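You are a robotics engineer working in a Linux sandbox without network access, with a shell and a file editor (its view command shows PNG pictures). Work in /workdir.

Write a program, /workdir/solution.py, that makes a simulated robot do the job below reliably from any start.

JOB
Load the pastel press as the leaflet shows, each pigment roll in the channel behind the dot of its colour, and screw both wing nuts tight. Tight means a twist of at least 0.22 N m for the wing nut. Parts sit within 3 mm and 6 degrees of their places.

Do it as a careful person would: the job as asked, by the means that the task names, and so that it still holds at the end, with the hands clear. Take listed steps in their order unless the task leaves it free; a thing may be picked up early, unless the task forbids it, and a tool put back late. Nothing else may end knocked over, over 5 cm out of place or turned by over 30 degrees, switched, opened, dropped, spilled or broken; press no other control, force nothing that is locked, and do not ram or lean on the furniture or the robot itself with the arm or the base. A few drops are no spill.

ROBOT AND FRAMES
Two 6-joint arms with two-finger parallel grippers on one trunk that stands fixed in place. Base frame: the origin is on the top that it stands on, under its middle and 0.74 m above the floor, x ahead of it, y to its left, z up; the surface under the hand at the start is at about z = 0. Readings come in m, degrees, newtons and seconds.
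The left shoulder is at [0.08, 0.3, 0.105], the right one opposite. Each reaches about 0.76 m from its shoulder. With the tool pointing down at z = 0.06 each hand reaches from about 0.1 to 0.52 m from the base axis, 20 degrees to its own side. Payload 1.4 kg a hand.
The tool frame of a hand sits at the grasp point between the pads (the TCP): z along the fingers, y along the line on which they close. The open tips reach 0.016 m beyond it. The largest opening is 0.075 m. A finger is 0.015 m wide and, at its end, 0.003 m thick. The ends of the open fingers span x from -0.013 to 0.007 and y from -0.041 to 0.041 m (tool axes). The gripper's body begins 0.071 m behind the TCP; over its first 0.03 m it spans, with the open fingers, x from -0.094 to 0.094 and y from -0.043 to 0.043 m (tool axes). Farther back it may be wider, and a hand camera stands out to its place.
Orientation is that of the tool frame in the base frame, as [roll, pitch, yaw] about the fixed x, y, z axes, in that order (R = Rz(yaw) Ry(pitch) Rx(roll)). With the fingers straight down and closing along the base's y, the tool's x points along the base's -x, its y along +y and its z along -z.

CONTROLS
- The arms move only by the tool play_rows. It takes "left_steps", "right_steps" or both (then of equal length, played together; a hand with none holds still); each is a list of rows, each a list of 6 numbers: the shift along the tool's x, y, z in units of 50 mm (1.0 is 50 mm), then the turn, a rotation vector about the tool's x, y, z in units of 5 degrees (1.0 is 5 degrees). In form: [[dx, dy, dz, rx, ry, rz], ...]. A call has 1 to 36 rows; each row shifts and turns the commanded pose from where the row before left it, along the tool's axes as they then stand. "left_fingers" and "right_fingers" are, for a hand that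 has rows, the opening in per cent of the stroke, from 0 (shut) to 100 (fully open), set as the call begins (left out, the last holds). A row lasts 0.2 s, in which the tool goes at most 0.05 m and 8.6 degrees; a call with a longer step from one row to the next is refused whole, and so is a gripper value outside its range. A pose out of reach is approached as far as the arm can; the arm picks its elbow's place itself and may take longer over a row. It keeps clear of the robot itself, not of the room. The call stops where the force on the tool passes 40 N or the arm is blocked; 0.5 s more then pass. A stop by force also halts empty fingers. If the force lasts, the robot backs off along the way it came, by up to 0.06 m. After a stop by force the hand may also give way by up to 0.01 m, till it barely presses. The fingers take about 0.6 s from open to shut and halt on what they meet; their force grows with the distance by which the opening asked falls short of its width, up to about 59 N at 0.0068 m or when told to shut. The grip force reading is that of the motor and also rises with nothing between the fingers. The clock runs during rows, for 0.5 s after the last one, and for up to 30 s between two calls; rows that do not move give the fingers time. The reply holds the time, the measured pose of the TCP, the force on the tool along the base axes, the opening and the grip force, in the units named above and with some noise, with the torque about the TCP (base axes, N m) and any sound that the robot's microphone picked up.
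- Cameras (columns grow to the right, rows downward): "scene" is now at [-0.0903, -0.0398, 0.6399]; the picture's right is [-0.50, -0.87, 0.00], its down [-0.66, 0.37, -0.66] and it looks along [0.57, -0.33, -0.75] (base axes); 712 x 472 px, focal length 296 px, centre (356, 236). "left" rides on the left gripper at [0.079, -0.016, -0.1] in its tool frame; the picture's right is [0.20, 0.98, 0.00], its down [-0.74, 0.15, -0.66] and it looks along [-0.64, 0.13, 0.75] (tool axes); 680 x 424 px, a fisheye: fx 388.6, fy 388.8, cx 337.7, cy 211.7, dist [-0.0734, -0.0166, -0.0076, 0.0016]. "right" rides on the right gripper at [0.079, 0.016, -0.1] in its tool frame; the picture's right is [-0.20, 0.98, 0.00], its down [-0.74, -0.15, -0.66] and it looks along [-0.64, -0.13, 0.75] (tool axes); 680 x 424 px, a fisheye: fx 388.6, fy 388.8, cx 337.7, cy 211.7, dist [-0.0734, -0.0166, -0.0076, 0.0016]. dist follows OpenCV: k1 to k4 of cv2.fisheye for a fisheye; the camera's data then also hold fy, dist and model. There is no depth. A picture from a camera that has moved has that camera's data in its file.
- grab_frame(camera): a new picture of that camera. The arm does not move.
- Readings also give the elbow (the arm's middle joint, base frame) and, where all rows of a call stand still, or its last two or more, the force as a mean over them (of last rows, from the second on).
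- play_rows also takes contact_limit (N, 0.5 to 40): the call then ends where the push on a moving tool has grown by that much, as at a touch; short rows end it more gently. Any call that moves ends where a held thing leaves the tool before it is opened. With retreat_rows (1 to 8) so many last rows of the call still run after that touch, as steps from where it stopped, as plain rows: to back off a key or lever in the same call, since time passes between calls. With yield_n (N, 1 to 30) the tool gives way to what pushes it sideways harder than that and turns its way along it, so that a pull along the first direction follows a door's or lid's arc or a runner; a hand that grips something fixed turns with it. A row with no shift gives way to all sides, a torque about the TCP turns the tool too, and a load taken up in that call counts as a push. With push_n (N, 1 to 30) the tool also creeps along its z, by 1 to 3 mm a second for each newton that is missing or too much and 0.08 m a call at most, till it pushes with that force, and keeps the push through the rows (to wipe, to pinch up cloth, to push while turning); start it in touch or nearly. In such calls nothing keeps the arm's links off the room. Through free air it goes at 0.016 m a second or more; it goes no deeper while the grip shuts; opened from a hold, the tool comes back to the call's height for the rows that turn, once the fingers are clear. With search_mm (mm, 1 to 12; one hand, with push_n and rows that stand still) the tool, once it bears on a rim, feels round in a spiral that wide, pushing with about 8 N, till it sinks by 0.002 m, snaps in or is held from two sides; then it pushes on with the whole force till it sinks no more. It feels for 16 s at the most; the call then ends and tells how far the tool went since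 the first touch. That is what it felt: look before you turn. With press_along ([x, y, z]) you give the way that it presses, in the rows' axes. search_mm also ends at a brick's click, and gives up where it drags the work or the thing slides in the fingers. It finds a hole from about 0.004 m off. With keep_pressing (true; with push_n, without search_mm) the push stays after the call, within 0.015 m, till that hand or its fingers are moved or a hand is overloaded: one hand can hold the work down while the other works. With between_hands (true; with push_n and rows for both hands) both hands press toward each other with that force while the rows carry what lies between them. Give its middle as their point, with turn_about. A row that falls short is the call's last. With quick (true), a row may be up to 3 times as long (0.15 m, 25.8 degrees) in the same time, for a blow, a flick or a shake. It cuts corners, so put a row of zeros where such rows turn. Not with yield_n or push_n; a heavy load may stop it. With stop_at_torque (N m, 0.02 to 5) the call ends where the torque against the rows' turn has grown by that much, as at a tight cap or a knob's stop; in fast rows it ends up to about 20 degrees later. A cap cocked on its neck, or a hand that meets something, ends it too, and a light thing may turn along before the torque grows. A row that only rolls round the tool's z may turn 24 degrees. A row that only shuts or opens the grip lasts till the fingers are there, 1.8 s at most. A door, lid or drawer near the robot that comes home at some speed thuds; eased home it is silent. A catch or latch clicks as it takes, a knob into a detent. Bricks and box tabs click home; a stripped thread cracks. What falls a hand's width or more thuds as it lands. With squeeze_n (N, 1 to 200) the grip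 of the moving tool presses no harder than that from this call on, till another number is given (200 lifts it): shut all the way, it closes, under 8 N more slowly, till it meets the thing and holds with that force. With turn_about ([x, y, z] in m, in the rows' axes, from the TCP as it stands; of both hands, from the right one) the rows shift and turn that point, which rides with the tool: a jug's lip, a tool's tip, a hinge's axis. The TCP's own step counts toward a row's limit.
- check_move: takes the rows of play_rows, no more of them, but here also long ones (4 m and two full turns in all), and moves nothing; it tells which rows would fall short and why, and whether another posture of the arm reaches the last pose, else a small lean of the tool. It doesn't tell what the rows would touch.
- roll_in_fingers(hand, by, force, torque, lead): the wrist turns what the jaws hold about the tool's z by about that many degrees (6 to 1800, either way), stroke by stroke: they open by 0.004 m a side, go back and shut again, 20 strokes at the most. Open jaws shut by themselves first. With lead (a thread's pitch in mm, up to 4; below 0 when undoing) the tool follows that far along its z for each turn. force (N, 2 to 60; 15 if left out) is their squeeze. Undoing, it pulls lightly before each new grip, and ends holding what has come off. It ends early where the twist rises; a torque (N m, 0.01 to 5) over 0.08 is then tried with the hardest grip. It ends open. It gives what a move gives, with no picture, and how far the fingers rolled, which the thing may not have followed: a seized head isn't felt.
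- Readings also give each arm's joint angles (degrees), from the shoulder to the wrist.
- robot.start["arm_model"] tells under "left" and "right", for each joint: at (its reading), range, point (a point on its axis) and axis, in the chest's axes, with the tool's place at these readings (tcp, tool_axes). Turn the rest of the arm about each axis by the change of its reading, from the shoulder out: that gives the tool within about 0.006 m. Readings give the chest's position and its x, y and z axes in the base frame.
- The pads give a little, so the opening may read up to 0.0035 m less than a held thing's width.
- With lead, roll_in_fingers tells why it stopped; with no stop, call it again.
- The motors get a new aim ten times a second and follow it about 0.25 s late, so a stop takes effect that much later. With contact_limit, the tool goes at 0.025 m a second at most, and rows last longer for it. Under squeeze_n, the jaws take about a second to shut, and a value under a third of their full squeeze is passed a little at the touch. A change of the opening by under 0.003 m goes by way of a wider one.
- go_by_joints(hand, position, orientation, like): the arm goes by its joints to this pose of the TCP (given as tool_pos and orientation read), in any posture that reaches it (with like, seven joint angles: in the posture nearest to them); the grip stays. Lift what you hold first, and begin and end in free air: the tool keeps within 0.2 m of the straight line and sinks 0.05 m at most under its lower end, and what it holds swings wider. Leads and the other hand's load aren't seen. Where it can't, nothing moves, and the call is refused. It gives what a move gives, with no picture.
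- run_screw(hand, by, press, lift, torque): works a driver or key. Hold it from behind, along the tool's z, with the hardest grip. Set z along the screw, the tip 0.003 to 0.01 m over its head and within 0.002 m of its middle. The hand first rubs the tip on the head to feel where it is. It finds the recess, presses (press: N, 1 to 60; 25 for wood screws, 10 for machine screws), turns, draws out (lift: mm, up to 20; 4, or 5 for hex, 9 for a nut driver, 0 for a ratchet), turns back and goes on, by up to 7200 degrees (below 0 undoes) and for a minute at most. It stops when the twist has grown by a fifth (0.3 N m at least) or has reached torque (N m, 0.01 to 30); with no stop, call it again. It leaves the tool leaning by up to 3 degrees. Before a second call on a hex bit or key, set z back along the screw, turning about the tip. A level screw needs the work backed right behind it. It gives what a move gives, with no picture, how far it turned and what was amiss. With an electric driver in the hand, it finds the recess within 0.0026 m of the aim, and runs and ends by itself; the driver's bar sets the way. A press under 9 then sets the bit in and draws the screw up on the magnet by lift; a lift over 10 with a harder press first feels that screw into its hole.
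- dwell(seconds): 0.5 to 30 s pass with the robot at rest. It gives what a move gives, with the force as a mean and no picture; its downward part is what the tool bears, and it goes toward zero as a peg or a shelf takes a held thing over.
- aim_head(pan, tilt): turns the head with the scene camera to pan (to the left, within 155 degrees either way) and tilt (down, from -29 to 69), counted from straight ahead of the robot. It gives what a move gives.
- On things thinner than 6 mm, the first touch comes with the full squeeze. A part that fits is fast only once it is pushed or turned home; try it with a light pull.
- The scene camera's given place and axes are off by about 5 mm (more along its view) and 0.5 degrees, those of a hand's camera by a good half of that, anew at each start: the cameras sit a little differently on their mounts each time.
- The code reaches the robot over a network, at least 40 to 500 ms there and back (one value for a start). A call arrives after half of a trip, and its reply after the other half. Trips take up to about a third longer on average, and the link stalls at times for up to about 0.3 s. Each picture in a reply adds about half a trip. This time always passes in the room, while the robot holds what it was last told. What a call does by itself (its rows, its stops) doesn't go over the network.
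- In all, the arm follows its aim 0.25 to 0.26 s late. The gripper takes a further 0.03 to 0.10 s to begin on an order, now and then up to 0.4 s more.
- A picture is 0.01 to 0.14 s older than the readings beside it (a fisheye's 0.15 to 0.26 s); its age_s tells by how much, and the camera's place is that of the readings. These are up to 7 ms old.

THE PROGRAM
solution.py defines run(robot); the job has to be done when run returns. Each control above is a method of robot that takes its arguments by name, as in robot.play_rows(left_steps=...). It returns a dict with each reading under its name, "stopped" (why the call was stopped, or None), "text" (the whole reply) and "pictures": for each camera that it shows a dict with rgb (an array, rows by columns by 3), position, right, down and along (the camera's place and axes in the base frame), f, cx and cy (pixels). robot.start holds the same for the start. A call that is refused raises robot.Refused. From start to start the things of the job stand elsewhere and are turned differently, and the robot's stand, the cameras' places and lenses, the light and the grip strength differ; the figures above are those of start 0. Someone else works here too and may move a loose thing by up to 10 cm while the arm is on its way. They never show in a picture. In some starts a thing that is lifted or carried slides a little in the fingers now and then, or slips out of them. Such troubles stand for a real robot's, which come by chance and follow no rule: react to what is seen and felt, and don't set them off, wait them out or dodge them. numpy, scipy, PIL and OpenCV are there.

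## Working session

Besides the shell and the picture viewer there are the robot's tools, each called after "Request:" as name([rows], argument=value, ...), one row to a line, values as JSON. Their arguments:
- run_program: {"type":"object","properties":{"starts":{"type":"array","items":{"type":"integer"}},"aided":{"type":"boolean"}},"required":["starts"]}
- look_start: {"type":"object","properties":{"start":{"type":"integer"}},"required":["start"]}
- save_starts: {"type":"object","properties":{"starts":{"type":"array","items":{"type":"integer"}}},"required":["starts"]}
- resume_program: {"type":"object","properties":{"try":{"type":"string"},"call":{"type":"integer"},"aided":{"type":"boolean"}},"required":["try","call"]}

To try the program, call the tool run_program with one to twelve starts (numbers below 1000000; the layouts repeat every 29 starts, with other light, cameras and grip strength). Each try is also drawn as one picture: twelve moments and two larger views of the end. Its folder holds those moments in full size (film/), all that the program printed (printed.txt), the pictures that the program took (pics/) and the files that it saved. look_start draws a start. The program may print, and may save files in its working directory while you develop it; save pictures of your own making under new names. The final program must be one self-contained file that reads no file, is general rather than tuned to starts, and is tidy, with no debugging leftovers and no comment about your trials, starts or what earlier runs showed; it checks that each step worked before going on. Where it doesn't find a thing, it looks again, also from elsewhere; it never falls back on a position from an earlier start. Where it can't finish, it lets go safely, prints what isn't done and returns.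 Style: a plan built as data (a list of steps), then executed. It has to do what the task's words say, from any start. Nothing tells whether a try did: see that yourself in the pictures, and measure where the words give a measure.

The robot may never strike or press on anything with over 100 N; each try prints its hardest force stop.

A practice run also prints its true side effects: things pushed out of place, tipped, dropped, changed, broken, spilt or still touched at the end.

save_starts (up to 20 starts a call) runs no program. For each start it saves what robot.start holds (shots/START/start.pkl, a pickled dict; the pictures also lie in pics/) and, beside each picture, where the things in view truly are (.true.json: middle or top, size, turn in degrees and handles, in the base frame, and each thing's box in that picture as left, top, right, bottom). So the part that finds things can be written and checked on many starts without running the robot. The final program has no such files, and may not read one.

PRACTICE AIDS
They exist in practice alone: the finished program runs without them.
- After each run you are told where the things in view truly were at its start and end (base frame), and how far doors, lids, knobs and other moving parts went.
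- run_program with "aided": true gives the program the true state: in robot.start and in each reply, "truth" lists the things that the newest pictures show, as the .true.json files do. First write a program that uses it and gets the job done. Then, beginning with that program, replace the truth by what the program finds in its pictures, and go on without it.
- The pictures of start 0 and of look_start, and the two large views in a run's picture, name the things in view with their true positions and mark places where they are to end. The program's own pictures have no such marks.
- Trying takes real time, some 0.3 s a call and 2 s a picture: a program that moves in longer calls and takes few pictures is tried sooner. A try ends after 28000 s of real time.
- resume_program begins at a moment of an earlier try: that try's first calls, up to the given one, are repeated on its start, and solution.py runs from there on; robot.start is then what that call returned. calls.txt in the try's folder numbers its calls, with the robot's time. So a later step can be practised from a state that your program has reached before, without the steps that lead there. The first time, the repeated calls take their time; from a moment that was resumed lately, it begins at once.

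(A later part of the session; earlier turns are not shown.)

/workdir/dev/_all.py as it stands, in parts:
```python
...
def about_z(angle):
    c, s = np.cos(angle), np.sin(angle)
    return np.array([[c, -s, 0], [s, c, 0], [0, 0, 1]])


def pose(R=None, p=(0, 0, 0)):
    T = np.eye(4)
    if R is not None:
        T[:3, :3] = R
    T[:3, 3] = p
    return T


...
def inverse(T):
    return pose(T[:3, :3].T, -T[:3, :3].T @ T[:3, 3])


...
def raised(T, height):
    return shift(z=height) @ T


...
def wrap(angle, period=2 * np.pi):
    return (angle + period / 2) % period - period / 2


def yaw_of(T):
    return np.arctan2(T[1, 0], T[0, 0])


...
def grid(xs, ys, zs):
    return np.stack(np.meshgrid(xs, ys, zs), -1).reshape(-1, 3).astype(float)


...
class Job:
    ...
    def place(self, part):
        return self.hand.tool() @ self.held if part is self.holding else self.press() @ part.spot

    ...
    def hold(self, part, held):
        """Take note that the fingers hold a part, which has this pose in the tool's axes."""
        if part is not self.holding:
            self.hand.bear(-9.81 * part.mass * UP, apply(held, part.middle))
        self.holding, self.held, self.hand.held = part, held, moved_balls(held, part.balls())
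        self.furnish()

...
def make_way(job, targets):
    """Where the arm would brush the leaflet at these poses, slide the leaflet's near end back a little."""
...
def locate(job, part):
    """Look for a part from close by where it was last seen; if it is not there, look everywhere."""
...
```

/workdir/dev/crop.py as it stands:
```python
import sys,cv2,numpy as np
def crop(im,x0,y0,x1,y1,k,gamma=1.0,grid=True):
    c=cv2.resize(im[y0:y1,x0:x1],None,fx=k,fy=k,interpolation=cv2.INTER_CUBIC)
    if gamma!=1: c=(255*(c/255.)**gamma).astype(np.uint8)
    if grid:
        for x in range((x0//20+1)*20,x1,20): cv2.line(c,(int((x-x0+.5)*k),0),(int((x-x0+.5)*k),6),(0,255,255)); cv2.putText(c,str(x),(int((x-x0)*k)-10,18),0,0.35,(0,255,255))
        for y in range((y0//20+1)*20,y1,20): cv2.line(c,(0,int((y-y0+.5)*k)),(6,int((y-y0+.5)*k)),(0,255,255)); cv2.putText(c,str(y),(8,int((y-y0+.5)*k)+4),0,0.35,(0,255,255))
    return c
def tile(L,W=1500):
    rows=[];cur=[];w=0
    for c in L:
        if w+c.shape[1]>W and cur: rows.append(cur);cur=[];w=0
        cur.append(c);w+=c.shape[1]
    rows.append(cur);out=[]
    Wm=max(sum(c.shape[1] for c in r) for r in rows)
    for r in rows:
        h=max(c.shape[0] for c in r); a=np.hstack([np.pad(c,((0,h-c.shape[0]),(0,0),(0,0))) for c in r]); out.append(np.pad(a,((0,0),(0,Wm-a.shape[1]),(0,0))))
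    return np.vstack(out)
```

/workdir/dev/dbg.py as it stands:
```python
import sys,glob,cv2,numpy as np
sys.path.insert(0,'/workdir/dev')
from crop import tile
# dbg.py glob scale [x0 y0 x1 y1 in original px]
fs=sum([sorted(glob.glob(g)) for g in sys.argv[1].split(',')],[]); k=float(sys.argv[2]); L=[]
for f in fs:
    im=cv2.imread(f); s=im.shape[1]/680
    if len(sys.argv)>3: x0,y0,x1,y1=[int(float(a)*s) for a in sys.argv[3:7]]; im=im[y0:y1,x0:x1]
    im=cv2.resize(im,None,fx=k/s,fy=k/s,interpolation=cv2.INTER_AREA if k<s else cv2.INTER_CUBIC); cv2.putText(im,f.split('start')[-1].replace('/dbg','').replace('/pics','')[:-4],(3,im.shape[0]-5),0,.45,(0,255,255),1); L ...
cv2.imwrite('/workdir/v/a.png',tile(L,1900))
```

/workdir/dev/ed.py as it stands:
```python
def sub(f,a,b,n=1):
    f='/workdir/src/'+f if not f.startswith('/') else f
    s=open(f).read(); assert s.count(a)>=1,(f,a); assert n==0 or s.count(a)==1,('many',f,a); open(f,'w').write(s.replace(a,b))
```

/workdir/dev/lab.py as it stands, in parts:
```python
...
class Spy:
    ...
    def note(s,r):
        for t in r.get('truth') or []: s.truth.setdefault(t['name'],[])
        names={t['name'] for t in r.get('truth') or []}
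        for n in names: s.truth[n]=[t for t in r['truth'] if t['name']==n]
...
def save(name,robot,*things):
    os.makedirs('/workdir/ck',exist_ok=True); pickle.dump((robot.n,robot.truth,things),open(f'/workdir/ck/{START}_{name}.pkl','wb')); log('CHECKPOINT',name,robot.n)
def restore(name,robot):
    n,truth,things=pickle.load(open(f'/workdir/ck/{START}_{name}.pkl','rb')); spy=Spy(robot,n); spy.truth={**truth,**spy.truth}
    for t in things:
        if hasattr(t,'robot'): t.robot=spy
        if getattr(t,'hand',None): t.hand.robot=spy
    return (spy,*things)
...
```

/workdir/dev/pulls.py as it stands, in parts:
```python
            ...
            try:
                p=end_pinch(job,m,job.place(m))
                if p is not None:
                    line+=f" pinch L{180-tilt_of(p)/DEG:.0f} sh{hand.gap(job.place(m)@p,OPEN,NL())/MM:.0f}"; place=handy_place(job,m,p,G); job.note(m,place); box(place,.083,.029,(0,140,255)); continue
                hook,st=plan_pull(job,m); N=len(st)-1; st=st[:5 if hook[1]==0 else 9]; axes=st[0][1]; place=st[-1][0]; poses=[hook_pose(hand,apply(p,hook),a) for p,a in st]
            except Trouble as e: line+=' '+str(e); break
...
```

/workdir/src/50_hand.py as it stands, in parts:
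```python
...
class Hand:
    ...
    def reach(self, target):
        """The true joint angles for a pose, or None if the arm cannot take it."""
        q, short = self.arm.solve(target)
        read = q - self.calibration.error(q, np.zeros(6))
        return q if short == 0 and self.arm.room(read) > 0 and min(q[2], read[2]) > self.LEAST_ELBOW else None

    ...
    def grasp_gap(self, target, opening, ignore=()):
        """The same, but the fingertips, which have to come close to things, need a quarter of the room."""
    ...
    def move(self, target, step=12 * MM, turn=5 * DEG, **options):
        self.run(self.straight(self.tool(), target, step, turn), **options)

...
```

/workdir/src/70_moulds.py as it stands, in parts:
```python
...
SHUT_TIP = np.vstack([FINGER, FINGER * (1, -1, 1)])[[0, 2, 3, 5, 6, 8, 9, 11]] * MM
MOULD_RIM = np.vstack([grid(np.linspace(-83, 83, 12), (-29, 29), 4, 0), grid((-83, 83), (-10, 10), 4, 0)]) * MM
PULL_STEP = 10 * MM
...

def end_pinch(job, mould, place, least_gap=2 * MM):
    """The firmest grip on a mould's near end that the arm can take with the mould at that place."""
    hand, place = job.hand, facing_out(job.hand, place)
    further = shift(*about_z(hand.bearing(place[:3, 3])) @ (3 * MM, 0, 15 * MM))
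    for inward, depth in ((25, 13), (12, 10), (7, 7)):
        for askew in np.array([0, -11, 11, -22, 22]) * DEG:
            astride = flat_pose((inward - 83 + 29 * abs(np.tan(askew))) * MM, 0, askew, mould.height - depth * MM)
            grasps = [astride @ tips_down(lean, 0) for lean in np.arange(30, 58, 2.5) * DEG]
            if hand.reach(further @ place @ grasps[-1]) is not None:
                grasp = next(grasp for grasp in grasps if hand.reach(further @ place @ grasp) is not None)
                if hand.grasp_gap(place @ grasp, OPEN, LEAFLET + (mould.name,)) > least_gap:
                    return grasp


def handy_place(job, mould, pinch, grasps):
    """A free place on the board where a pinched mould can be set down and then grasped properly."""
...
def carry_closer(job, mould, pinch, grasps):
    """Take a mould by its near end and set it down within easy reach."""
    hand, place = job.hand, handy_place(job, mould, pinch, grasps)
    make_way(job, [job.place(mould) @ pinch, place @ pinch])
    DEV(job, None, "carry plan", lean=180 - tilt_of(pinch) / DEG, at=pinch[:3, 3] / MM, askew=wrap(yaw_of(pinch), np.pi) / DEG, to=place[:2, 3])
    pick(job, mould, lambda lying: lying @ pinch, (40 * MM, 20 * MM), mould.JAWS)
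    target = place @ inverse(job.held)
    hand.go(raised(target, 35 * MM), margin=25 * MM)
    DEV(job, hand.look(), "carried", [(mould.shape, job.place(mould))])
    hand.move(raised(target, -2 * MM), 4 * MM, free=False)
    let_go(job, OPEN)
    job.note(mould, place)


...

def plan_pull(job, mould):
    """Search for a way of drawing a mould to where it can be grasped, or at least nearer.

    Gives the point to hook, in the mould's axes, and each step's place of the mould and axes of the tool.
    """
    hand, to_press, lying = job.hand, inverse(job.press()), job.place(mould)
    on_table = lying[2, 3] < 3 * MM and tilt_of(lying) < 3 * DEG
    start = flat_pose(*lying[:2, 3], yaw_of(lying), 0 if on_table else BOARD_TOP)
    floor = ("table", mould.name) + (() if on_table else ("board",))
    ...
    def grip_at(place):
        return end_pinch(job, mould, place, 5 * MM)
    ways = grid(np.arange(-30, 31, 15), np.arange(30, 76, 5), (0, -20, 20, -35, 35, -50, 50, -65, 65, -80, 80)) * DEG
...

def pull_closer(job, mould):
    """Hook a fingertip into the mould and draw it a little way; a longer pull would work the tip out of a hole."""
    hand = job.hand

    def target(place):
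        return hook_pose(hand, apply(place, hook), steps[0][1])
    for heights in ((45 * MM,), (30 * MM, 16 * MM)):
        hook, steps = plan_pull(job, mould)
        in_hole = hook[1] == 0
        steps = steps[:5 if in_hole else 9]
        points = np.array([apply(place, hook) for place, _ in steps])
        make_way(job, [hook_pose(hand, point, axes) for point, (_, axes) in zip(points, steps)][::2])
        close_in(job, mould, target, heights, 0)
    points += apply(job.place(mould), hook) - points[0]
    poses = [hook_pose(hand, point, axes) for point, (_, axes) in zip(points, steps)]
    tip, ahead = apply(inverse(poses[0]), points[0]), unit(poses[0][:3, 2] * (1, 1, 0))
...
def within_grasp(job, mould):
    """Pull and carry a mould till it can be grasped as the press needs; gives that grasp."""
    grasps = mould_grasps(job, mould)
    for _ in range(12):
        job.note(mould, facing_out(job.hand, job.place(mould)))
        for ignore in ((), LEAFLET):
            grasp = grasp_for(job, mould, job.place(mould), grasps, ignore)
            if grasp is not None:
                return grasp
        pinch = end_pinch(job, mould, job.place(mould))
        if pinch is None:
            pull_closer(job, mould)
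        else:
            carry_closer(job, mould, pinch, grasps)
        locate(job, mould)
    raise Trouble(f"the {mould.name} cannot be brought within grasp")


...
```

```bash
cd /workdir; PYTHONPATH=dev python - <<'E'
from ed import sub
sub('70_moulds.py',"MOULD_RIM = np.vstack([grid(np.linspace(-83, 83, 12), (-29, 29), 4, 0), grid((-83, 83), (-10, 10), 4, 0)]) * MM",
"MOULD_RIM = np.pad(np.vstack([grid(np.linspace(-83, 83, 12), (-29, 29), 4), grid((-83, 83), (-10, 10), 4)]) * MM, ((0, 0), (0, 1)))")
E
cd dev; (timeout 550 python pulls.py 'range(0,15)' ../v/a.png > /tmp/p1.txt 2>&1 & timeout 550 python pulls.py 'range(15,29)' ../v/b.png > /tmp/p2.txt 2>&1; wait); cat /tmp/p1.txt /tmp/p2.txt
```

```text
 0 | L: C4(15,50,-50) pinch L50 sh24 grasp [1s] | U: H7(0,35,0) pinch L45 sh18 grasp [0s]
 1 | L: C6(0,45,0) pinch L48 sh36 grasp [1s] | U: grasp [0s]
 2 | L: C7(0,55,0) pinch L42 sh36 grasp [1s] | U: grasp [0s]
 3 | L: grasp [0s] | U: grasp [0s]
 4 | L: pinch L42 sh-43 grasp [0s] | U: grasp [0s]
 5 | L: C3(0,50,0) pinch L50 sh-10 grasp [1s] | U: grasp [0s]
 6 | L: C6(0,55,0) pinch L50 sh49 grasp [1s] | U: grasp [0s]
 7 | L: pinch L30 sh43 grasp [0s] | U: grasp [0s]
 8 | L: grasp [0s] | U: grasp [0s]
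 9 | L: grasp [0s] | U: H10(-15,50,20) H13(0,50,65) H8(-15,55,80) H4(15,55,0) pinch L50 sh86 grasp [8s]
10 | L: C5(0,50,0) pinch L48 sh27 grasp [1s] | U: pinch L42 sh11 grasp [0s]
11 | L: pinch L42 sh360 grasp [0s] | U: H5(15,50,-80) pinch L52 sh234 grasp [1s]
12 | L: pinch L50 sh-11 grasp [0s] | U: grasp [0s]
13 | L: pinch L42 sh19 grasp [0s] | U: H8(15,60,-50) H4(0,55,0) pinch L55 sh-24 grasp [1s]
14 | L: C8(0,55,-35) pinch L50 sh-9 grasp [1s] | U: grasp [0s]
15 | L: C7(15,50,-35) pinch L50 sh-38 grasp [1s] | U: H3(0,40,0) pinch L50 sh-43 grasp [0s]
16 | L: C10(15,60,-65) C2(15,55,-50) pinch L50 sh238 grasp [3s] | U: H2(-15,45,0) pinch L52 sh183 grasp [0s]
17 | L: grasp [0s] | U: pinch L45 sh-9 grasp [1s]
18 | L: H2(0,45,-35) pinch L42 sh52 grasp [1s] | U: pinch L55 sh-10 grasp [0s]
19 | L: pinch L48 sh270 grasp [0s] | U: pinch L52 sh9 grasp [0s]
20 | L: C5(15,55,-35) pinch L50 sh2 grasp [1s] | U: grasp [0s]
21 | L: C3(0,50,0) pinch L40 sh33 grasp [1s] | U: pinch L40 sh41 grasp [0s]
22 | L: grasp [0s] | U: grasp [0s]
23 | L: pinch L40 sh51 grasp [0s] | U: grasp [0s]
24 | L: grasp [0s] | U: H15(15,50,-20) H12(0,55,-65) H6(0,50,-50) H2(0,50,-50) pinch L52 sh180 grasp [10s]
25 | L: pinch L42 sh264 grasp [0s] | U: H4(0,50,0) pinch L52 sh67 grasp [0s]
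26 | L: C7(0,55,0) pinch L50 sh17 grasp [1s] | U: pinch L45 sh13 grasp [0s]
27 | L: grasp [0s] | U: grasp [0s]
28 | L: grasp [0s] | U: pinch L52 sh77 grasp [0s]
```

```bash
cd /workdir; python -c "
import cv2,numpy as np
a=cv2.imread('v/a.png'); b=cv2.imread('v/b.png'); print(a.shape,b.shape); cv2.imwrite('v/c.png',cv2.resize(np.vstack([a,b]),None,fx=.85,fy=.85,interpolation=cv2.INTER_AREA))"
```

```text
(930, 1860, 3) (930, 1860, 3)
```

View /workdir/v/c.png

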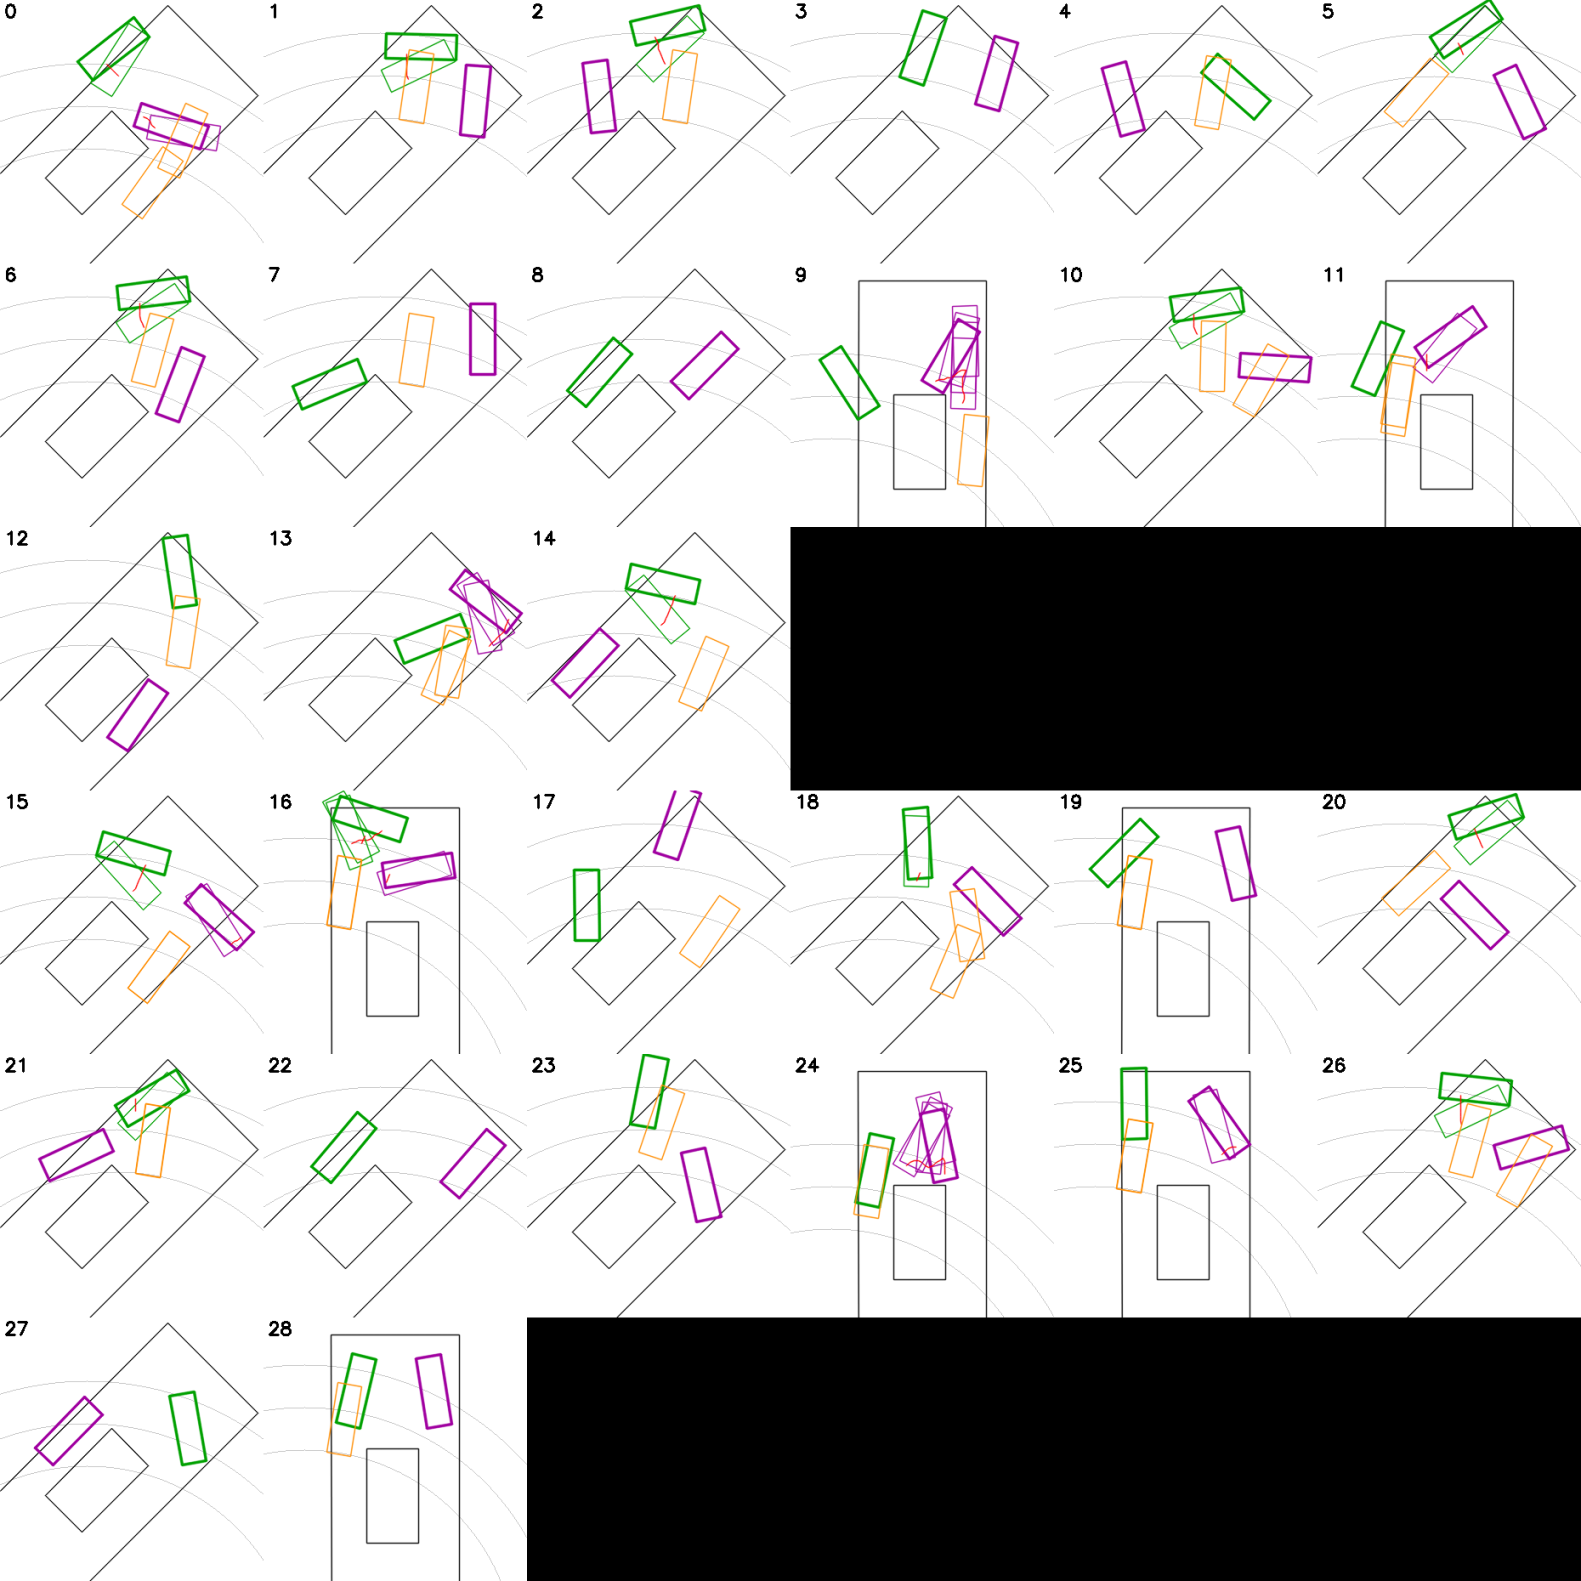

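```bash
cd /workdir; PYTHONPATH=dev python - <<'E'
from ed import sub
f='70_moulds.py'
sub(f,'''def end_pinch(job, mould, place, least_gap=2 * MM):
    """The firmest grip on a mould's near end that the arm can take with the mould at that place."""''','''def end_pinch(job, mould, place, least_gap, give_way):
    """The firmest grip on the near end of a mould at that place, if the leaflet may have to give way that far."""''')
sub(f,'''                if hand.grasp_gap(place @ grasp, OPEN, LEAFLET + (mould.name,)) > least_gap:
''','''                if (hand.grasp_gap(place @ grasp, OPEN, LEAFLET + (mould.name,)) > least_gap
                        and hand.gap(place @ grasp, OPEN, (mould.name,)) > -give_way):
''')
sub(f,"def plan_pull(job, mould):","def plan_pull(job, mould, give_way):")
sub(f,"end_pinch(job, mould, place, 5 * MM)","end_pinch(job, mould, place, 5 * MM, give_way)")
sub(f,"def pull_closer(job, mould):","def pull_closer(job, mould, give_way):")
sub(f,"hook, steps = plan_pull(job, mould)","hook, steps = plan_pull(job, mould, give_way)")
sub(f,"    for _ in range(12):\n        job.note(mould, facing","    for give_way in (15 + 6 * np.arange(12)) * MM:\n        job.note(mould, facing")
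sub(f,"pinch = end_pinch(job, mould, job.place(mould))","pinch = end_pinch(job, mould, job.place(mould), 2 * MM, give_way)")
sub(f,"            pull_closer(job, mould)\n","            pull_closer(job, mould, give_way)\n")
sub('/workdir/dev/pulls.py',"p=end_pinch(job,m,job.place(m))","gw=(15+6*n)*MM; p=end_pinch(job,m,job.place(m),.002,gw)")
sub('/workdir/dev/pulls.py',"plan_pull(job,m); N","plan_pull(job,m,gw); N")
E
cat > solution.py <<'E'
import sys; sys.path.insert(0,'/workdir/dev')
from lab import *
@guarded
def run(robot):
    robot,job=restore('x1',robot)
    locate(job,job.upper); within_grasp(job,job.upper); save('x2',robot,job)
E
cd dev; timeout 200 python pulls.py '[4,5,12,13,14,15,17,18]' ../v/a.png
```

```text
 4 | L: C6(0,35,0) grasp [0s] | U: grasp [0s]
 5 | L: C3(0,50,0) pinch L50 sh-10 grasp [1s] | U: grasp [0s]
12 | L: pinch L50 sh-11 grasp [0s] | U: grasp [0s]
13 | L: pinch L42 sh19 grasp [0s] | U: H12(15,60,-50) H6(0,55,0) pinch L55 sh-24 grasp [1s]
14 | L: C8(0,55,-35) pinch L50 sh-9 grasp [1s] | U: grasp [0s]
15 | L: H15(0,55,-35) H10(15,50,0) C3(15,50,0) pinch L40 sh-28 grasp [43s] | U: H18(0,40,0) H12(0,35,0) grasp [2s]
17 | L: grasp [0s] | U: pinch L45 sh-9 grasp [1s]
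18 | L: H2(0,45,-35) pinch L42 sh52 grasp [1s] | U: pinch L55 sh-10 grasp [0s]
```

Request:
resume_program(try="032_start187", call=154, aided=true)

```text
start 187: the program ran to its end; ended at 539 s after 76 calls; force stops 0; side effects: none; picture: runs/034_start187/film.png
truly, at the start (base frame, m): lower mould middle [0.645, -0.492, 0.019], turned 112.0 degrees; steel-backed upper mould middle [0.734, -0.618, 0.02], turned 52.0 degrees; blue pigment roll middle [0.313, -0.168, 0.026], turned 135.0 degrees; yellow pigment roll middle [0.274, -0.129, 0.026], turned 135.0 degrees; red pigment roll middle [0.374, -0.295, 0.018], turned 116.0 degrees; wing nut middle [0.422, -0.115, 0.023], turned 135.0 degrees; wing nut middle [0.375, -0.069, 0.023], turned -81.0 degrees; press work board middle [0.521, -0.327, 0.011], turned 135.0 degrees; press bed middle [0.525, -0.323, 0.042], turned 135.0 degrees; leaflet middle [0.286, -0.531, 0.133], turned 136.0 degrees
truly, at the end (base frame, m): lower mould middle [0.521, -0.328, 0.033], turned 135.0 degrees; steel-backed upper mould middle [0.581, -0.552, 0.02], turned -31.0 degrees; blue pigment roll middle [0.546, -0.352, 0.042], turned 135.0 degrees; yellow pigment roll middle [0.522, -0.327, 0.042], turned 135.0 degrees; red pigment roll middle [0.498, -0.303, 0.042], turned 135.0 degrees; wing nut middle [0.422, -0.115, 0.023], turned 135.0 degrees; wing nut middle [0.375, -0.069, 0.023], turned -81.0 degrees; press bed middle [0.525, -0.323, 0.042], turned 135.0 degrees; press work board middle [0.521, -0.327, 0.011], turned 135.0 degrees; leaflet middle [0.27, -0.559, 0.133], turned 144.0 degrees
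```

```bash
cd /workdir; cat $(ls -d runs/* | tail -1)/log.txt | grep -v "  fix" | cut -c1-200
```

```text
156 track upper mould share 0.77 n 184 by=[-0.9  0.7  2.1  0.9  0.5 -0.7] true=[ 0.8  2.  -3.4]
156 pull plan seen=12. solved=1. hook=[-69.   0.  20.] axes=[ 15.  60. -50.] steps=9.
156 push options=[  17. -998.   17. -998.   16. -999.   16. -999.   17. -998.   17. -998.   16. -999.   16. -999.]
160 pushed share 0.94 n 35 gap=0.014 moved=0.032
164 track upper mould share 0.80 n 200 by=[ 2.5 -3.9 -2.8 -2.1 -0.3  0.6] true=[-3.4  2.3 -0.5]
164 pull plan seen=13. solved=1. hook=[-69.   0.  20.] axes=[ 15.  60. -65.] steps=9.
166 track upper mould share 0.71 n 215 by=[-1.5  1.3  1.3  0.2  0.1  0.1] true=[-1.5  2.7 -1.8]
168 track upper mould share 0.72 n 214 by=[ 0.2  0.3 -0.8 -0.  -0.3  0.5] true=[-1.4  2.3 -1. ]
169 over hole miss=[ 0.7  0.2  0.3 -0.1  0.  -0. ]
172 hooked miss=[ 2.2  0.3  2.3 -0.9 -1.8  0.4] F=[-1.6  0.8  4.5]
174 pulled way=[-30.452  25.04    0.   ] miss=[ 0.5  0.9  1.8 -0.2  0.3  0.1] F=[-1.2 -0.7  3.5]
177 track upper mould share 0.79 n 214 by=[-1.5  1.8  1.7 -0.7 -0.   6.7] true=[ 0.2  3.5 -1.7]
177 pull plan seen=9. solved=1. hook=[-69.   0.  20.] axes=[  0.  55. -35.] steps=6.
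179 track upper mould share 0.79 n 207 by=[ 3.7 -2.6 -0.7 -1.1  0.1  0.2] true=[-4.2  3.1 -1. ]
179 pull plan seen=9. solved=1. hook=[-69.   0.  20.] axes=[ 15.  55. -35.] steps=6.
181 track upper mould share 0.75 n 215 by=[-2.9  0.5  0.4  0.2 -0.  -0.2] true=[-1.7  4.5 -1.5]
183 track upper mould share 0.74 n 215 by=[ 0.1  0.  -1.1  0.1 -0.2  0.2] true=[-1.8  4.5 -0.4]
187 over hole miss=[ 0.8 -0.9  3.9 -0.3 -1.   0.3]
190 hooked miss=[ 2.4 -1.1  2.3 -0.7 -1.3  0.3] F=[ 3.7 -3.5  2.5]
192 pulled way=[-30.452  25.04    0.   ] miss=[-1.7 -0.2 -0.2  0.3  0.7 -0.2] F=[ 5.2 -3.8  4.2]
195 track upper mould share 0.72 n 206 by=[ 3.3 -2.4 -0.3 -1.4 -0.7  6.9] true=[-2.7  6.2  0.3]
195 pull plan seen=6. solved=1. hook=[-69.   0.  20.] axes=[ 0. 50.  0.] steps=3.
197 track upper mould share 0.77 n 200 by=[-0.9  1.4  2.  -0.2  0.4 -1.2] true=[-1.3  5.2 -1.6]
197 pull plan seen=6. solved=1. hook=[-69.   0.  20.] axes=[ 0. 50.  0.] steps=3.
199 track upper mould share 0.70 n 208 by=[ 1.1  0.3 -1.5 -0.1  0.1  0.2] true=[-2.2  4.5 -0.1]
201 track upper mould share 0.71 n 215 by=[-0.2 -0.4 -2.2  0.   0.1  0. ] true=[-2.2  5.   2.1]
205 over hole miss=[ -3.1   1.8 -11.2   0.1   0.8   0.1]
208 hooked miss=[ 3.1 -2.5  0.4 -0.7 -1.3 -0.1] F=[-3.   1.7  6. ]
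210 pulled way=[-14.142  14.142   0.   ] miss=[-2.4  1.8 -1.3  0.1  0.8  0.2] F=[-1.3 -0.5  3.6]
213 track upper mould share 0.75 n 208 by=[ 4.8 -3.4  0.3 -1.3 -0.3  5.1] true=[-0.5  6.5 -0.3]
213 carry plan lean=55. at=[-54.638   3.375  21.133] askew=-22. to=[ 0.581 -0.547]
215 track upper mould share 0.79 n 189 by=[ 3.7  1.7  0.2  0.2  0.5 -0.5] true=[-3.6  3.6 -0.5]
217 track upper mould share 0.66 n 214 by=[-1.2  0.9 -0.1 -0.4 -0.3  0.8] true=[-2.1  3.1 -0.4]
222 at upper mould miss=[ 1.3  0.3  1.1 -0.2 -0.8  0. ]
226 carried
230 track upper mould share 0.56 n 168 by=[ 12.3  -3.3   1.1  -0.2  -0.2 -20.9] true=[-8.   6.7 -1.1]
CHECKPOINT x2 230
```

```bash
cd /workdir; python dev/dbg.py 'runs/034_start187/dbg/*hooked*,runs/034_start187/dbg/0174*,runs/034_start187/dbg/0226*,runs/034_start187/dbg/0230*' 0.9
```

```text
(no output)
```

View /workdir/v/a.png

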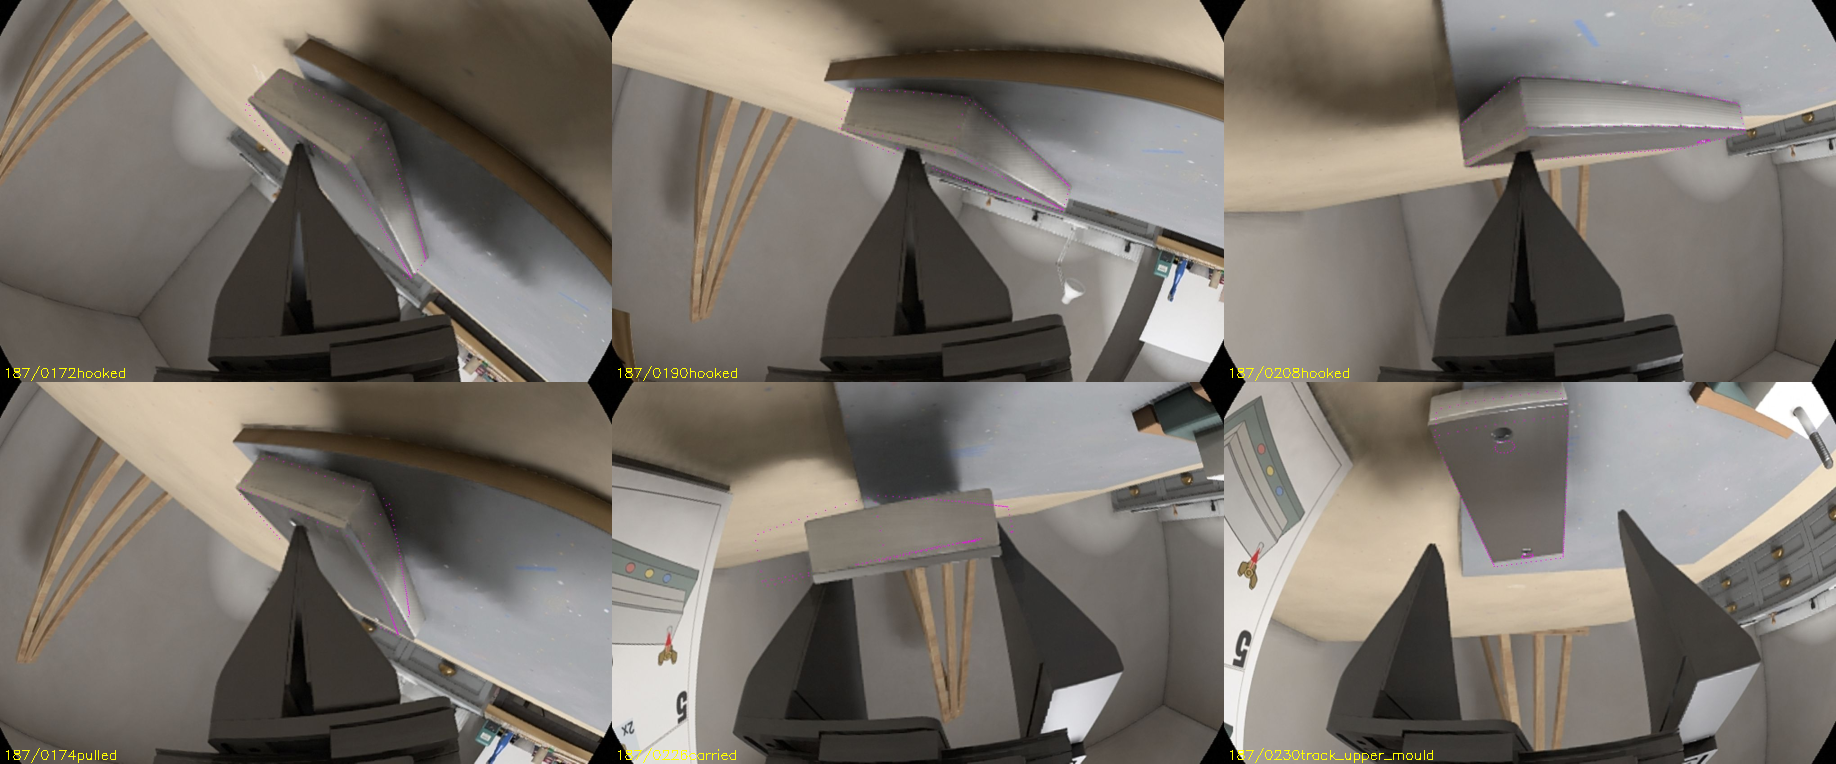

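```bash
cd /workdir; PYTHONPATH=dev python - <<'E'
from ed import sub
f='70_moulds.py'
sub(f,'''    hand, place = job.hand, handy_place(job, mould, pinch, grasps)
    make_way(job, [job.place(mould) @ pinch, place @ pinch])
''','''    square = pose(about_z(-wrap(yaw_of(pinch), np.pi)) @ pinch[:3, :3], pinch[:3, 3] * (1, 0, 1))
    hand, place = job.hand, handy_place(job, mould, square, grasps)
    make_way(job, [job.place(mould) @ pinch, place @ square])
''')
sub(f,'''    target = place @ inverse(job.held)
    hand.go(raised(target, 35 * MM), margin=25 * MM)
''','''    job.hold(mould, inverse(square))
    hand.go(raised(place @ square, 35 * MM), margin=25 * MM)
''')
sub(f,"hand.move(raised(target, -2 * MM), 4 * MM, free=False)","hand.move(raised(place @ square, -2 * MM), 4 * MM, free=False)")
sub(f,'''"""Take a mould by its near end and set it down within easy reach."""''','''"""Take a mould by its near end, where the fingers turn it square, and set it down within easy reach."""''')
sub(f,"(15 + 6 * np.arange(12))","(25 + 6 * np.arange(12))")
sub('/workdir/dev/pulls.py',"(15+6*n)","(25+6*n)")
E
grep -h "held .* mould" runs/027_start1{79,83,85,98}/log.txt | cut -c1-150 | head -70; python dev/dbg.py 'runs/027_start179/dbg/*held_lower*' 0.55 100 0 560 330
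```

```text
76 held lower mould share 0.62 n 230 shares=[0.621 0.626] by=[-0.5 -0.3 -0.9 -0.2  0.3 -0.7] true=[1.3 0.7 0.3]
78 held lower mould share 0.57 n 222 shares=[0.267 0.573] by=[-1.6  1.1 -5.8 -0.1 10.4 -1.4] true=[-0.4 -1.5  2.2]
80 held lower mould share 0.57 n 222 shares=[0.568 0.567] by=[-0.  0. -0. -0. -0. -0.] true=[-0.3 -0.8  1.5]
85 held lower mould share 0.55 n 222 shares=[0.551 0.584] by=[-0.   0.   0.1  0.  -0.   0. ] true=[ 0.6 -0.5  1.7]
90 held lower mould share 0.56 n 222 shares=[0.56  0.589] by=[-0.  0.  0.  0. -0.  0.] true=[ 0.8 -1.9  2.3]
95 held lower mould share 0.56 n 222 shares=[0.556 0.555] by=[-0.  0. -0. -0. -0.  0.] true=[ 0.3 -1.1  2.2]
102 held lower mould share 0.59 n 222 shares=[0.589 0.587] by=[-0.  -0.  -0.  -0.1  0.   0. ] true=[ 0.5 -1.1  0.8]
106 held lower mould share 0.59 n 222 shares=[0.593 0.622] by=[-0.  0.  0.  0. -0.  0.] true=[ 0.6 -1.1  0.7]
111 held lower mould share 0.58 n 222 shares=[0.583 0.582] by=[ 0. -0. -0. -0.  0.  0.] true=[ 1.  -1.8  1.1]
118 held lower mould share 0.58 n 222 shares=[0.581 0.579] by=[-0.  0.  0.  0. -0.  0.] true=[-0.2 -1.   0.9]
123 held lower mould share 0.58 n 222 shares=[0.582 0.582] by=[ 0.  0.  0. -0. -0.  0.] true=[ 0.1 -1.5  1.2]
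126 held lower mould share 0.59 n 222 shares=[0.585 0.582] by=[-0.  0.  0.  0.  0.  0.] true=[ 0.9 -2.3  0.9]
131 held lower mould share 0.40 n 222 shares=[0.403 0.427] by=[ 0.6 -0.   0.7 -0.  -0.2  0.1] true=[ 0.3 -0.3 -1.9]
134 held lower mould share 0.39 n 222 shares=[0.386 0.435] by=[-0.2 -0.   1.1 -0.3 -0.7  0.1] true=[-0.3 -1.3 -3. ]
154 held lower mould share 0.63 n 224 shares=[0.626 0.628] by=[-1.1 -0.1 -0.2  0.1  0.   0. ] true=[-0.6  1.2  0.9]
156 held lower mould share 0.66 n 223 shares=[0.659 0.654] by=[-0.4  0.2  0.1 -0.2  0.1 -0.1] true=[ 1.4 -0.4 -1.1]
158 held lower mould share 0.65 n 223 shares=[0.648 0.648] by=[-0. -0. -0. -0. -0.  0.] true=[ 0.7 -1.7 -1. ]
162 held lower mould share 0.66 n 223 shares=[0.656 0.658] by=[-0.  -0.1 -0.   0.   0.  -0.1] true=[ 1.  -1.4 -0.3]
169 held lower mould share 0.64 n 222 shares=[0.641 0.639] by=[-0.1  0.1 -0.  -0.   0.2  0.1] true=[ 0.5 -0.9 -1. ]
172 held lower mould share 0.65 n 222 shares=[0.647 0.643] by=[ 0.  0. -0.  0. -0.  0.] true=[ 0.9 -1.3 -1. ]
176 held lower mould share 0.67 n 223 shares=[0.668 0.668] by=[-0.1 -0.  -0.1  0.1  0.5 -0.1] true=[ 0.5 -0.8 -0.5]
183 held lower mould share 0.66 n 222 shares=[0.659 0.658] by=[-0.1  0.  -0.2  0.1  0.7 -0. ] true=[ 1.  -1.2 -0.3]
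185 held lower mould share 0.66 n 222 shares=[0.663 0.666] by=[-0. -0.  0. -0.  0.  0.] true=[ 0.3 -1.1 -0.5]
188 held lower mould share 0.66 n 222 shares=[0.659 0.659] by=[ 0. -0. -0.  0. -0. -0.] true=[ 0.6 -1.3 -1. ]
270 held upper mould share 0.72 n 141 shares=[0.721 0.724] by=[-0.9  0.  -1.2  0.4 -0.  -0.1] true=[-2.3  2.2 -4.3]
272 held upper mould share 0.76 n 141 shares=[0.759 0.758] by=[-0.1 -0.  -0.  -0.   0.1 -0.1] true=[ 0.5 -2.3 -1. ]
274 held upper mould share 0.75 n 141 shares=[0.747 0.747] by=[-0.1 -0.   0.  -0.1  0.  -0. ] true=[ 0.5 -1.1 -0.9]
276 held upper mould share 0.75 n 141 shares=[0.754 0.755] by=[ 0. -0. -0. -0.  0. -0.] true=[ 0.7 -0.7 -0.7]
279 held upper mould share 0.76 n 145 shares=[0.407 0.761] by=[-2.  -0.  -7.2  0.1  4.8 -0. ] true=[ 0.7 -1.   0. ]
284 held upper mould share 0.67 n 144 shares=[0.671 0.671] by=[-0.   0.  -0.   0.   0.1  0.1] true=[ 1.3 -2.1 -0.7]
49 held lower mould share 0.51 n 221 shares=[0.506 0.524] by=[0.1 0.2 0.1 0.4 0.  0. ] true=[ 0.2 -2.4 -1.2]
51 held lower mould share 0.61 n 221 shares=[0.615 0.621] by=[-0.8  0.1  0.2 -0.1 -0.  -0.1] true=[ 0.4  0.1 -1.1]
53 held lower mould share 0.66 n 221 shares=[0.664 0.661] by=[-0.3 -0.   0.   0.1  0.   0.1] true=[ 1.   0.2 -0.8]
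57 held lower mould share 0.62 n 220 shares=[0.615 0.615] by=[-0.1 -0.   0.  -0.  -0.  -0.1] true=[ 1.6 -0.3 -0.5]
63 held lower mould share 0.65 n 220 shares=[0.65  0.649] by=[-0.1  0.  -0.2  0.1  0.4 -0.1] true=[ 1.5  0.1 -0.9]
70 held lower mould share 0.65 n 220 shares=[0.647 0.647] by=[ 0.1 -0.  -0.   0.  -0.  -0. ] true=[ 1.6  0.3 -1.1]
77 held lower mould share 0.63 n 220 shares=[0.631 0.631] by=[-0.   0.1  0.  -0.  -0.  -0. ] true=[ 2.1 -0.1 -0.5]
80 held lower mould share 0.67 n 220 shares=[0.668 0.668] by=[-0.1 -0.   0.  -0.   0.  -0. ] true=[ 1.9  0.2 -0.5]
85 held lower mould share 0.62 n 220 shares=[0.622 0.622] by=[ 0.1 -0.  -0.1 -0.   0.2  0.1] true=[ 1.4  0.  -0.5]
102 held lower mould share 0.61 n 226 shares=[0.606 0.611] by=[ 0.4  0.2  0.7 -0.1  0.2  0.5] true=[ 1.6 -2.1 -0.8]
104 held lower mould share 0.66 n 227 shares=[0.661 0.662] by=[-0.   0.1  0.  -0.1  0.   0.1] true=[ 1.8  0.4 -1.3]
106 held lower mould share 0.66 n 226 shares=[0.659 0.658] by=[-0.1 -0.1  0.   0.1 -0.  -0. ] true=[ 1.7  0.2 -0.6]
111 held lower mould share 0.65 n 226 shares=[0.653 0.652] by=[ 0.  0. -0.  0.  0.  0.] true=[ 2.   0.1 -0.8]
115 held lower mould share 0.67 n 226 shares=[0.673 0.671] by=[-0.1  0.1 -0.3  0.1  0.6  0. ] true=[ 1.8 -0.5 -1.2]
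122 held lower mould share 0.68 n 226 shares=[0.682 0.681] by=[-0.1 -0.  -0.2  0.   0.4 -0. ] true=[ 1.7 -0.  -0.9]
129 held lower mould share 0.67 n 225 shares=[0.672 0.671] by=[-0.1  0.  -0.2  0.   0.4  0.1] true=[ 2.1 -0.3 -0.4]
133 held lower mould share 0.68 n 225 shares=[0.678 0.677] by=[-0. -0. -0.  0.  0. -0.] true=[ 1.9  0.2 -1.1]
140 held lower mould share 0.61 n 224 shares=[0.61  0.633] by=[-0.   0.  -0.3 -0.   0.6 -0. ] true=[ 1.9 -0.6 -1.3]
160 held lower mould share 0.63 n 221 shares=[0.633 0.604] by=[-1.6  0.3 -1.1  0.5  0.3  0.2] true=[ 0.4 -1.4 -0.8]
162 held lower mould share 0.67 n 222 shares=[0.667 0.666] by=[-0.8  0.1  0.1 -0.1  0.1 -0.1] true=[ 0.9  0.7 -1. ]
164 held lower mould share 0.68 n 222 shares=[0.678 0.678] by=[-0.1 -0.  -0.   0.1  0.  -0. ] true=[ 2.4  0.1 -1. ]
166 held lower mould share 0.68 n 222 shares=[0.681 0.681] by=[-0.1  0.   0.  -0.   0.   0. ] true=[ 1.7 -0.7 -1.2]
168 held lower mould share 0.68 n 222 shares=[0.684 0.678] by=[-0. -0. -0.  0.  0. -0.] true=[ 2.3  0.2 -1. ]
173 held lower mould share 0.65 n 222 shares=[0.65  0.649] by=[ 0. -0.  0.  0. -0. -0.] true=[ 2.6 -0.4 -1. ]
180 held lower mould share 0.66 n 220 shares=[0.661 0.66 ] by=[-0.1  0.  -0.1 -0.1  0.2 -0. ] true=[ 1.9 -0.1 -1. ]
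183 held lower mould share 0.59 n 220 shares=[0.59  0.645] by=[-0. -0.  0. -0. -0. -0.] true=[ 1.8 -0.4 -0.6]
190 held lower mould share 0.68 n 220 shares=[0.678 0.677] by=[-0.   0.  -0.1 -0.   0.1  0. ] true=[ 1.9  0.3 -0.9]
195 held lower mould share 0.66 n 220 shares=[0.657 0.656] by=[-0.  0. -0.  0.  0.  0.] true=[ 2.6 -0.5 -0.7]
202 held lower mould share 0.65 n 220 shares=[0.648 0.648] by=[ 0.3  0.  -0.2  0.1  0.3  0. ] true=[ 1.8 -0.4 -0.5]
207 held lower mould share 0.64 n 220 shares=[0.636 0.637] by=[ 0. -0. -0. -0.  0.  0.] true=[ 2.3  0.1 -0.9]
53 held lower mould share 0.65 n 227 shares=[0.646 0.643] by=[-0.7 -0.1  1.  -0.3  0.2 -0.3] true=[ 0.5 -1.3 -1.3]
55 held lower mould share 0.66 n 228 shares=[0.665 0.659] by=[-0.2 -0.   0.   0.3  0.1  0. ] true=[ 1.7 -0.6 -0.7]
57 held lower mould share 0.64 n 227 shares=[0.639 0.638] by=[ 0.  -0.   0.1  0.1 -0.1 -0.1] true=[ 1.4 -0.5 -1.7]
62 held lower mould share 0.65 n 228 shares=[0.653 0.653] by=[-0.1  0.  -0.  -0.1  0.1  0. ] true=[ 1.1 -0.8 -0.6]
68 held lower mould share 0.64 n 228 shares=[0.637 0.637] by=[-0.1  0.  -0.2 -0.1  0.3  0. ] true=[ 1.8 -0.5 -1. ]
73 held lower mould share 0.65 n 227 shares=[0.648 0.647] by=[-0.1 -0.   0.   0.   0.  -0. ] true=[ 1.3 -0.  -0.4]
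75 held lower mould share 0.65 n 227 shares=[0.646 0.644] by=[ 0.  0. -0. -0.  0. -0.] true=[ 1.3 -0.5 -1. ]
81 held lower mould share 0.67 n 228 shares=[0.665 0.661] by=[-0.2 -0.  -0.2  0.1  0.7  0. ] true=[ 2.  -0.3 -1.3]
86 held lower mould share 0.66 n 226 shares=[0.659 0.66 ] by=[-0.3  0.  -0.2  0.   0.5  0. ] true=[ 1.7  0.1 -1. ]
89 held lower mould share 0.68 n 226 shares=[0.676 0.676] by=[ 0.  0. -0. -0.  0.  0.] true=[ 1.4 -0.8 -1.4]
```

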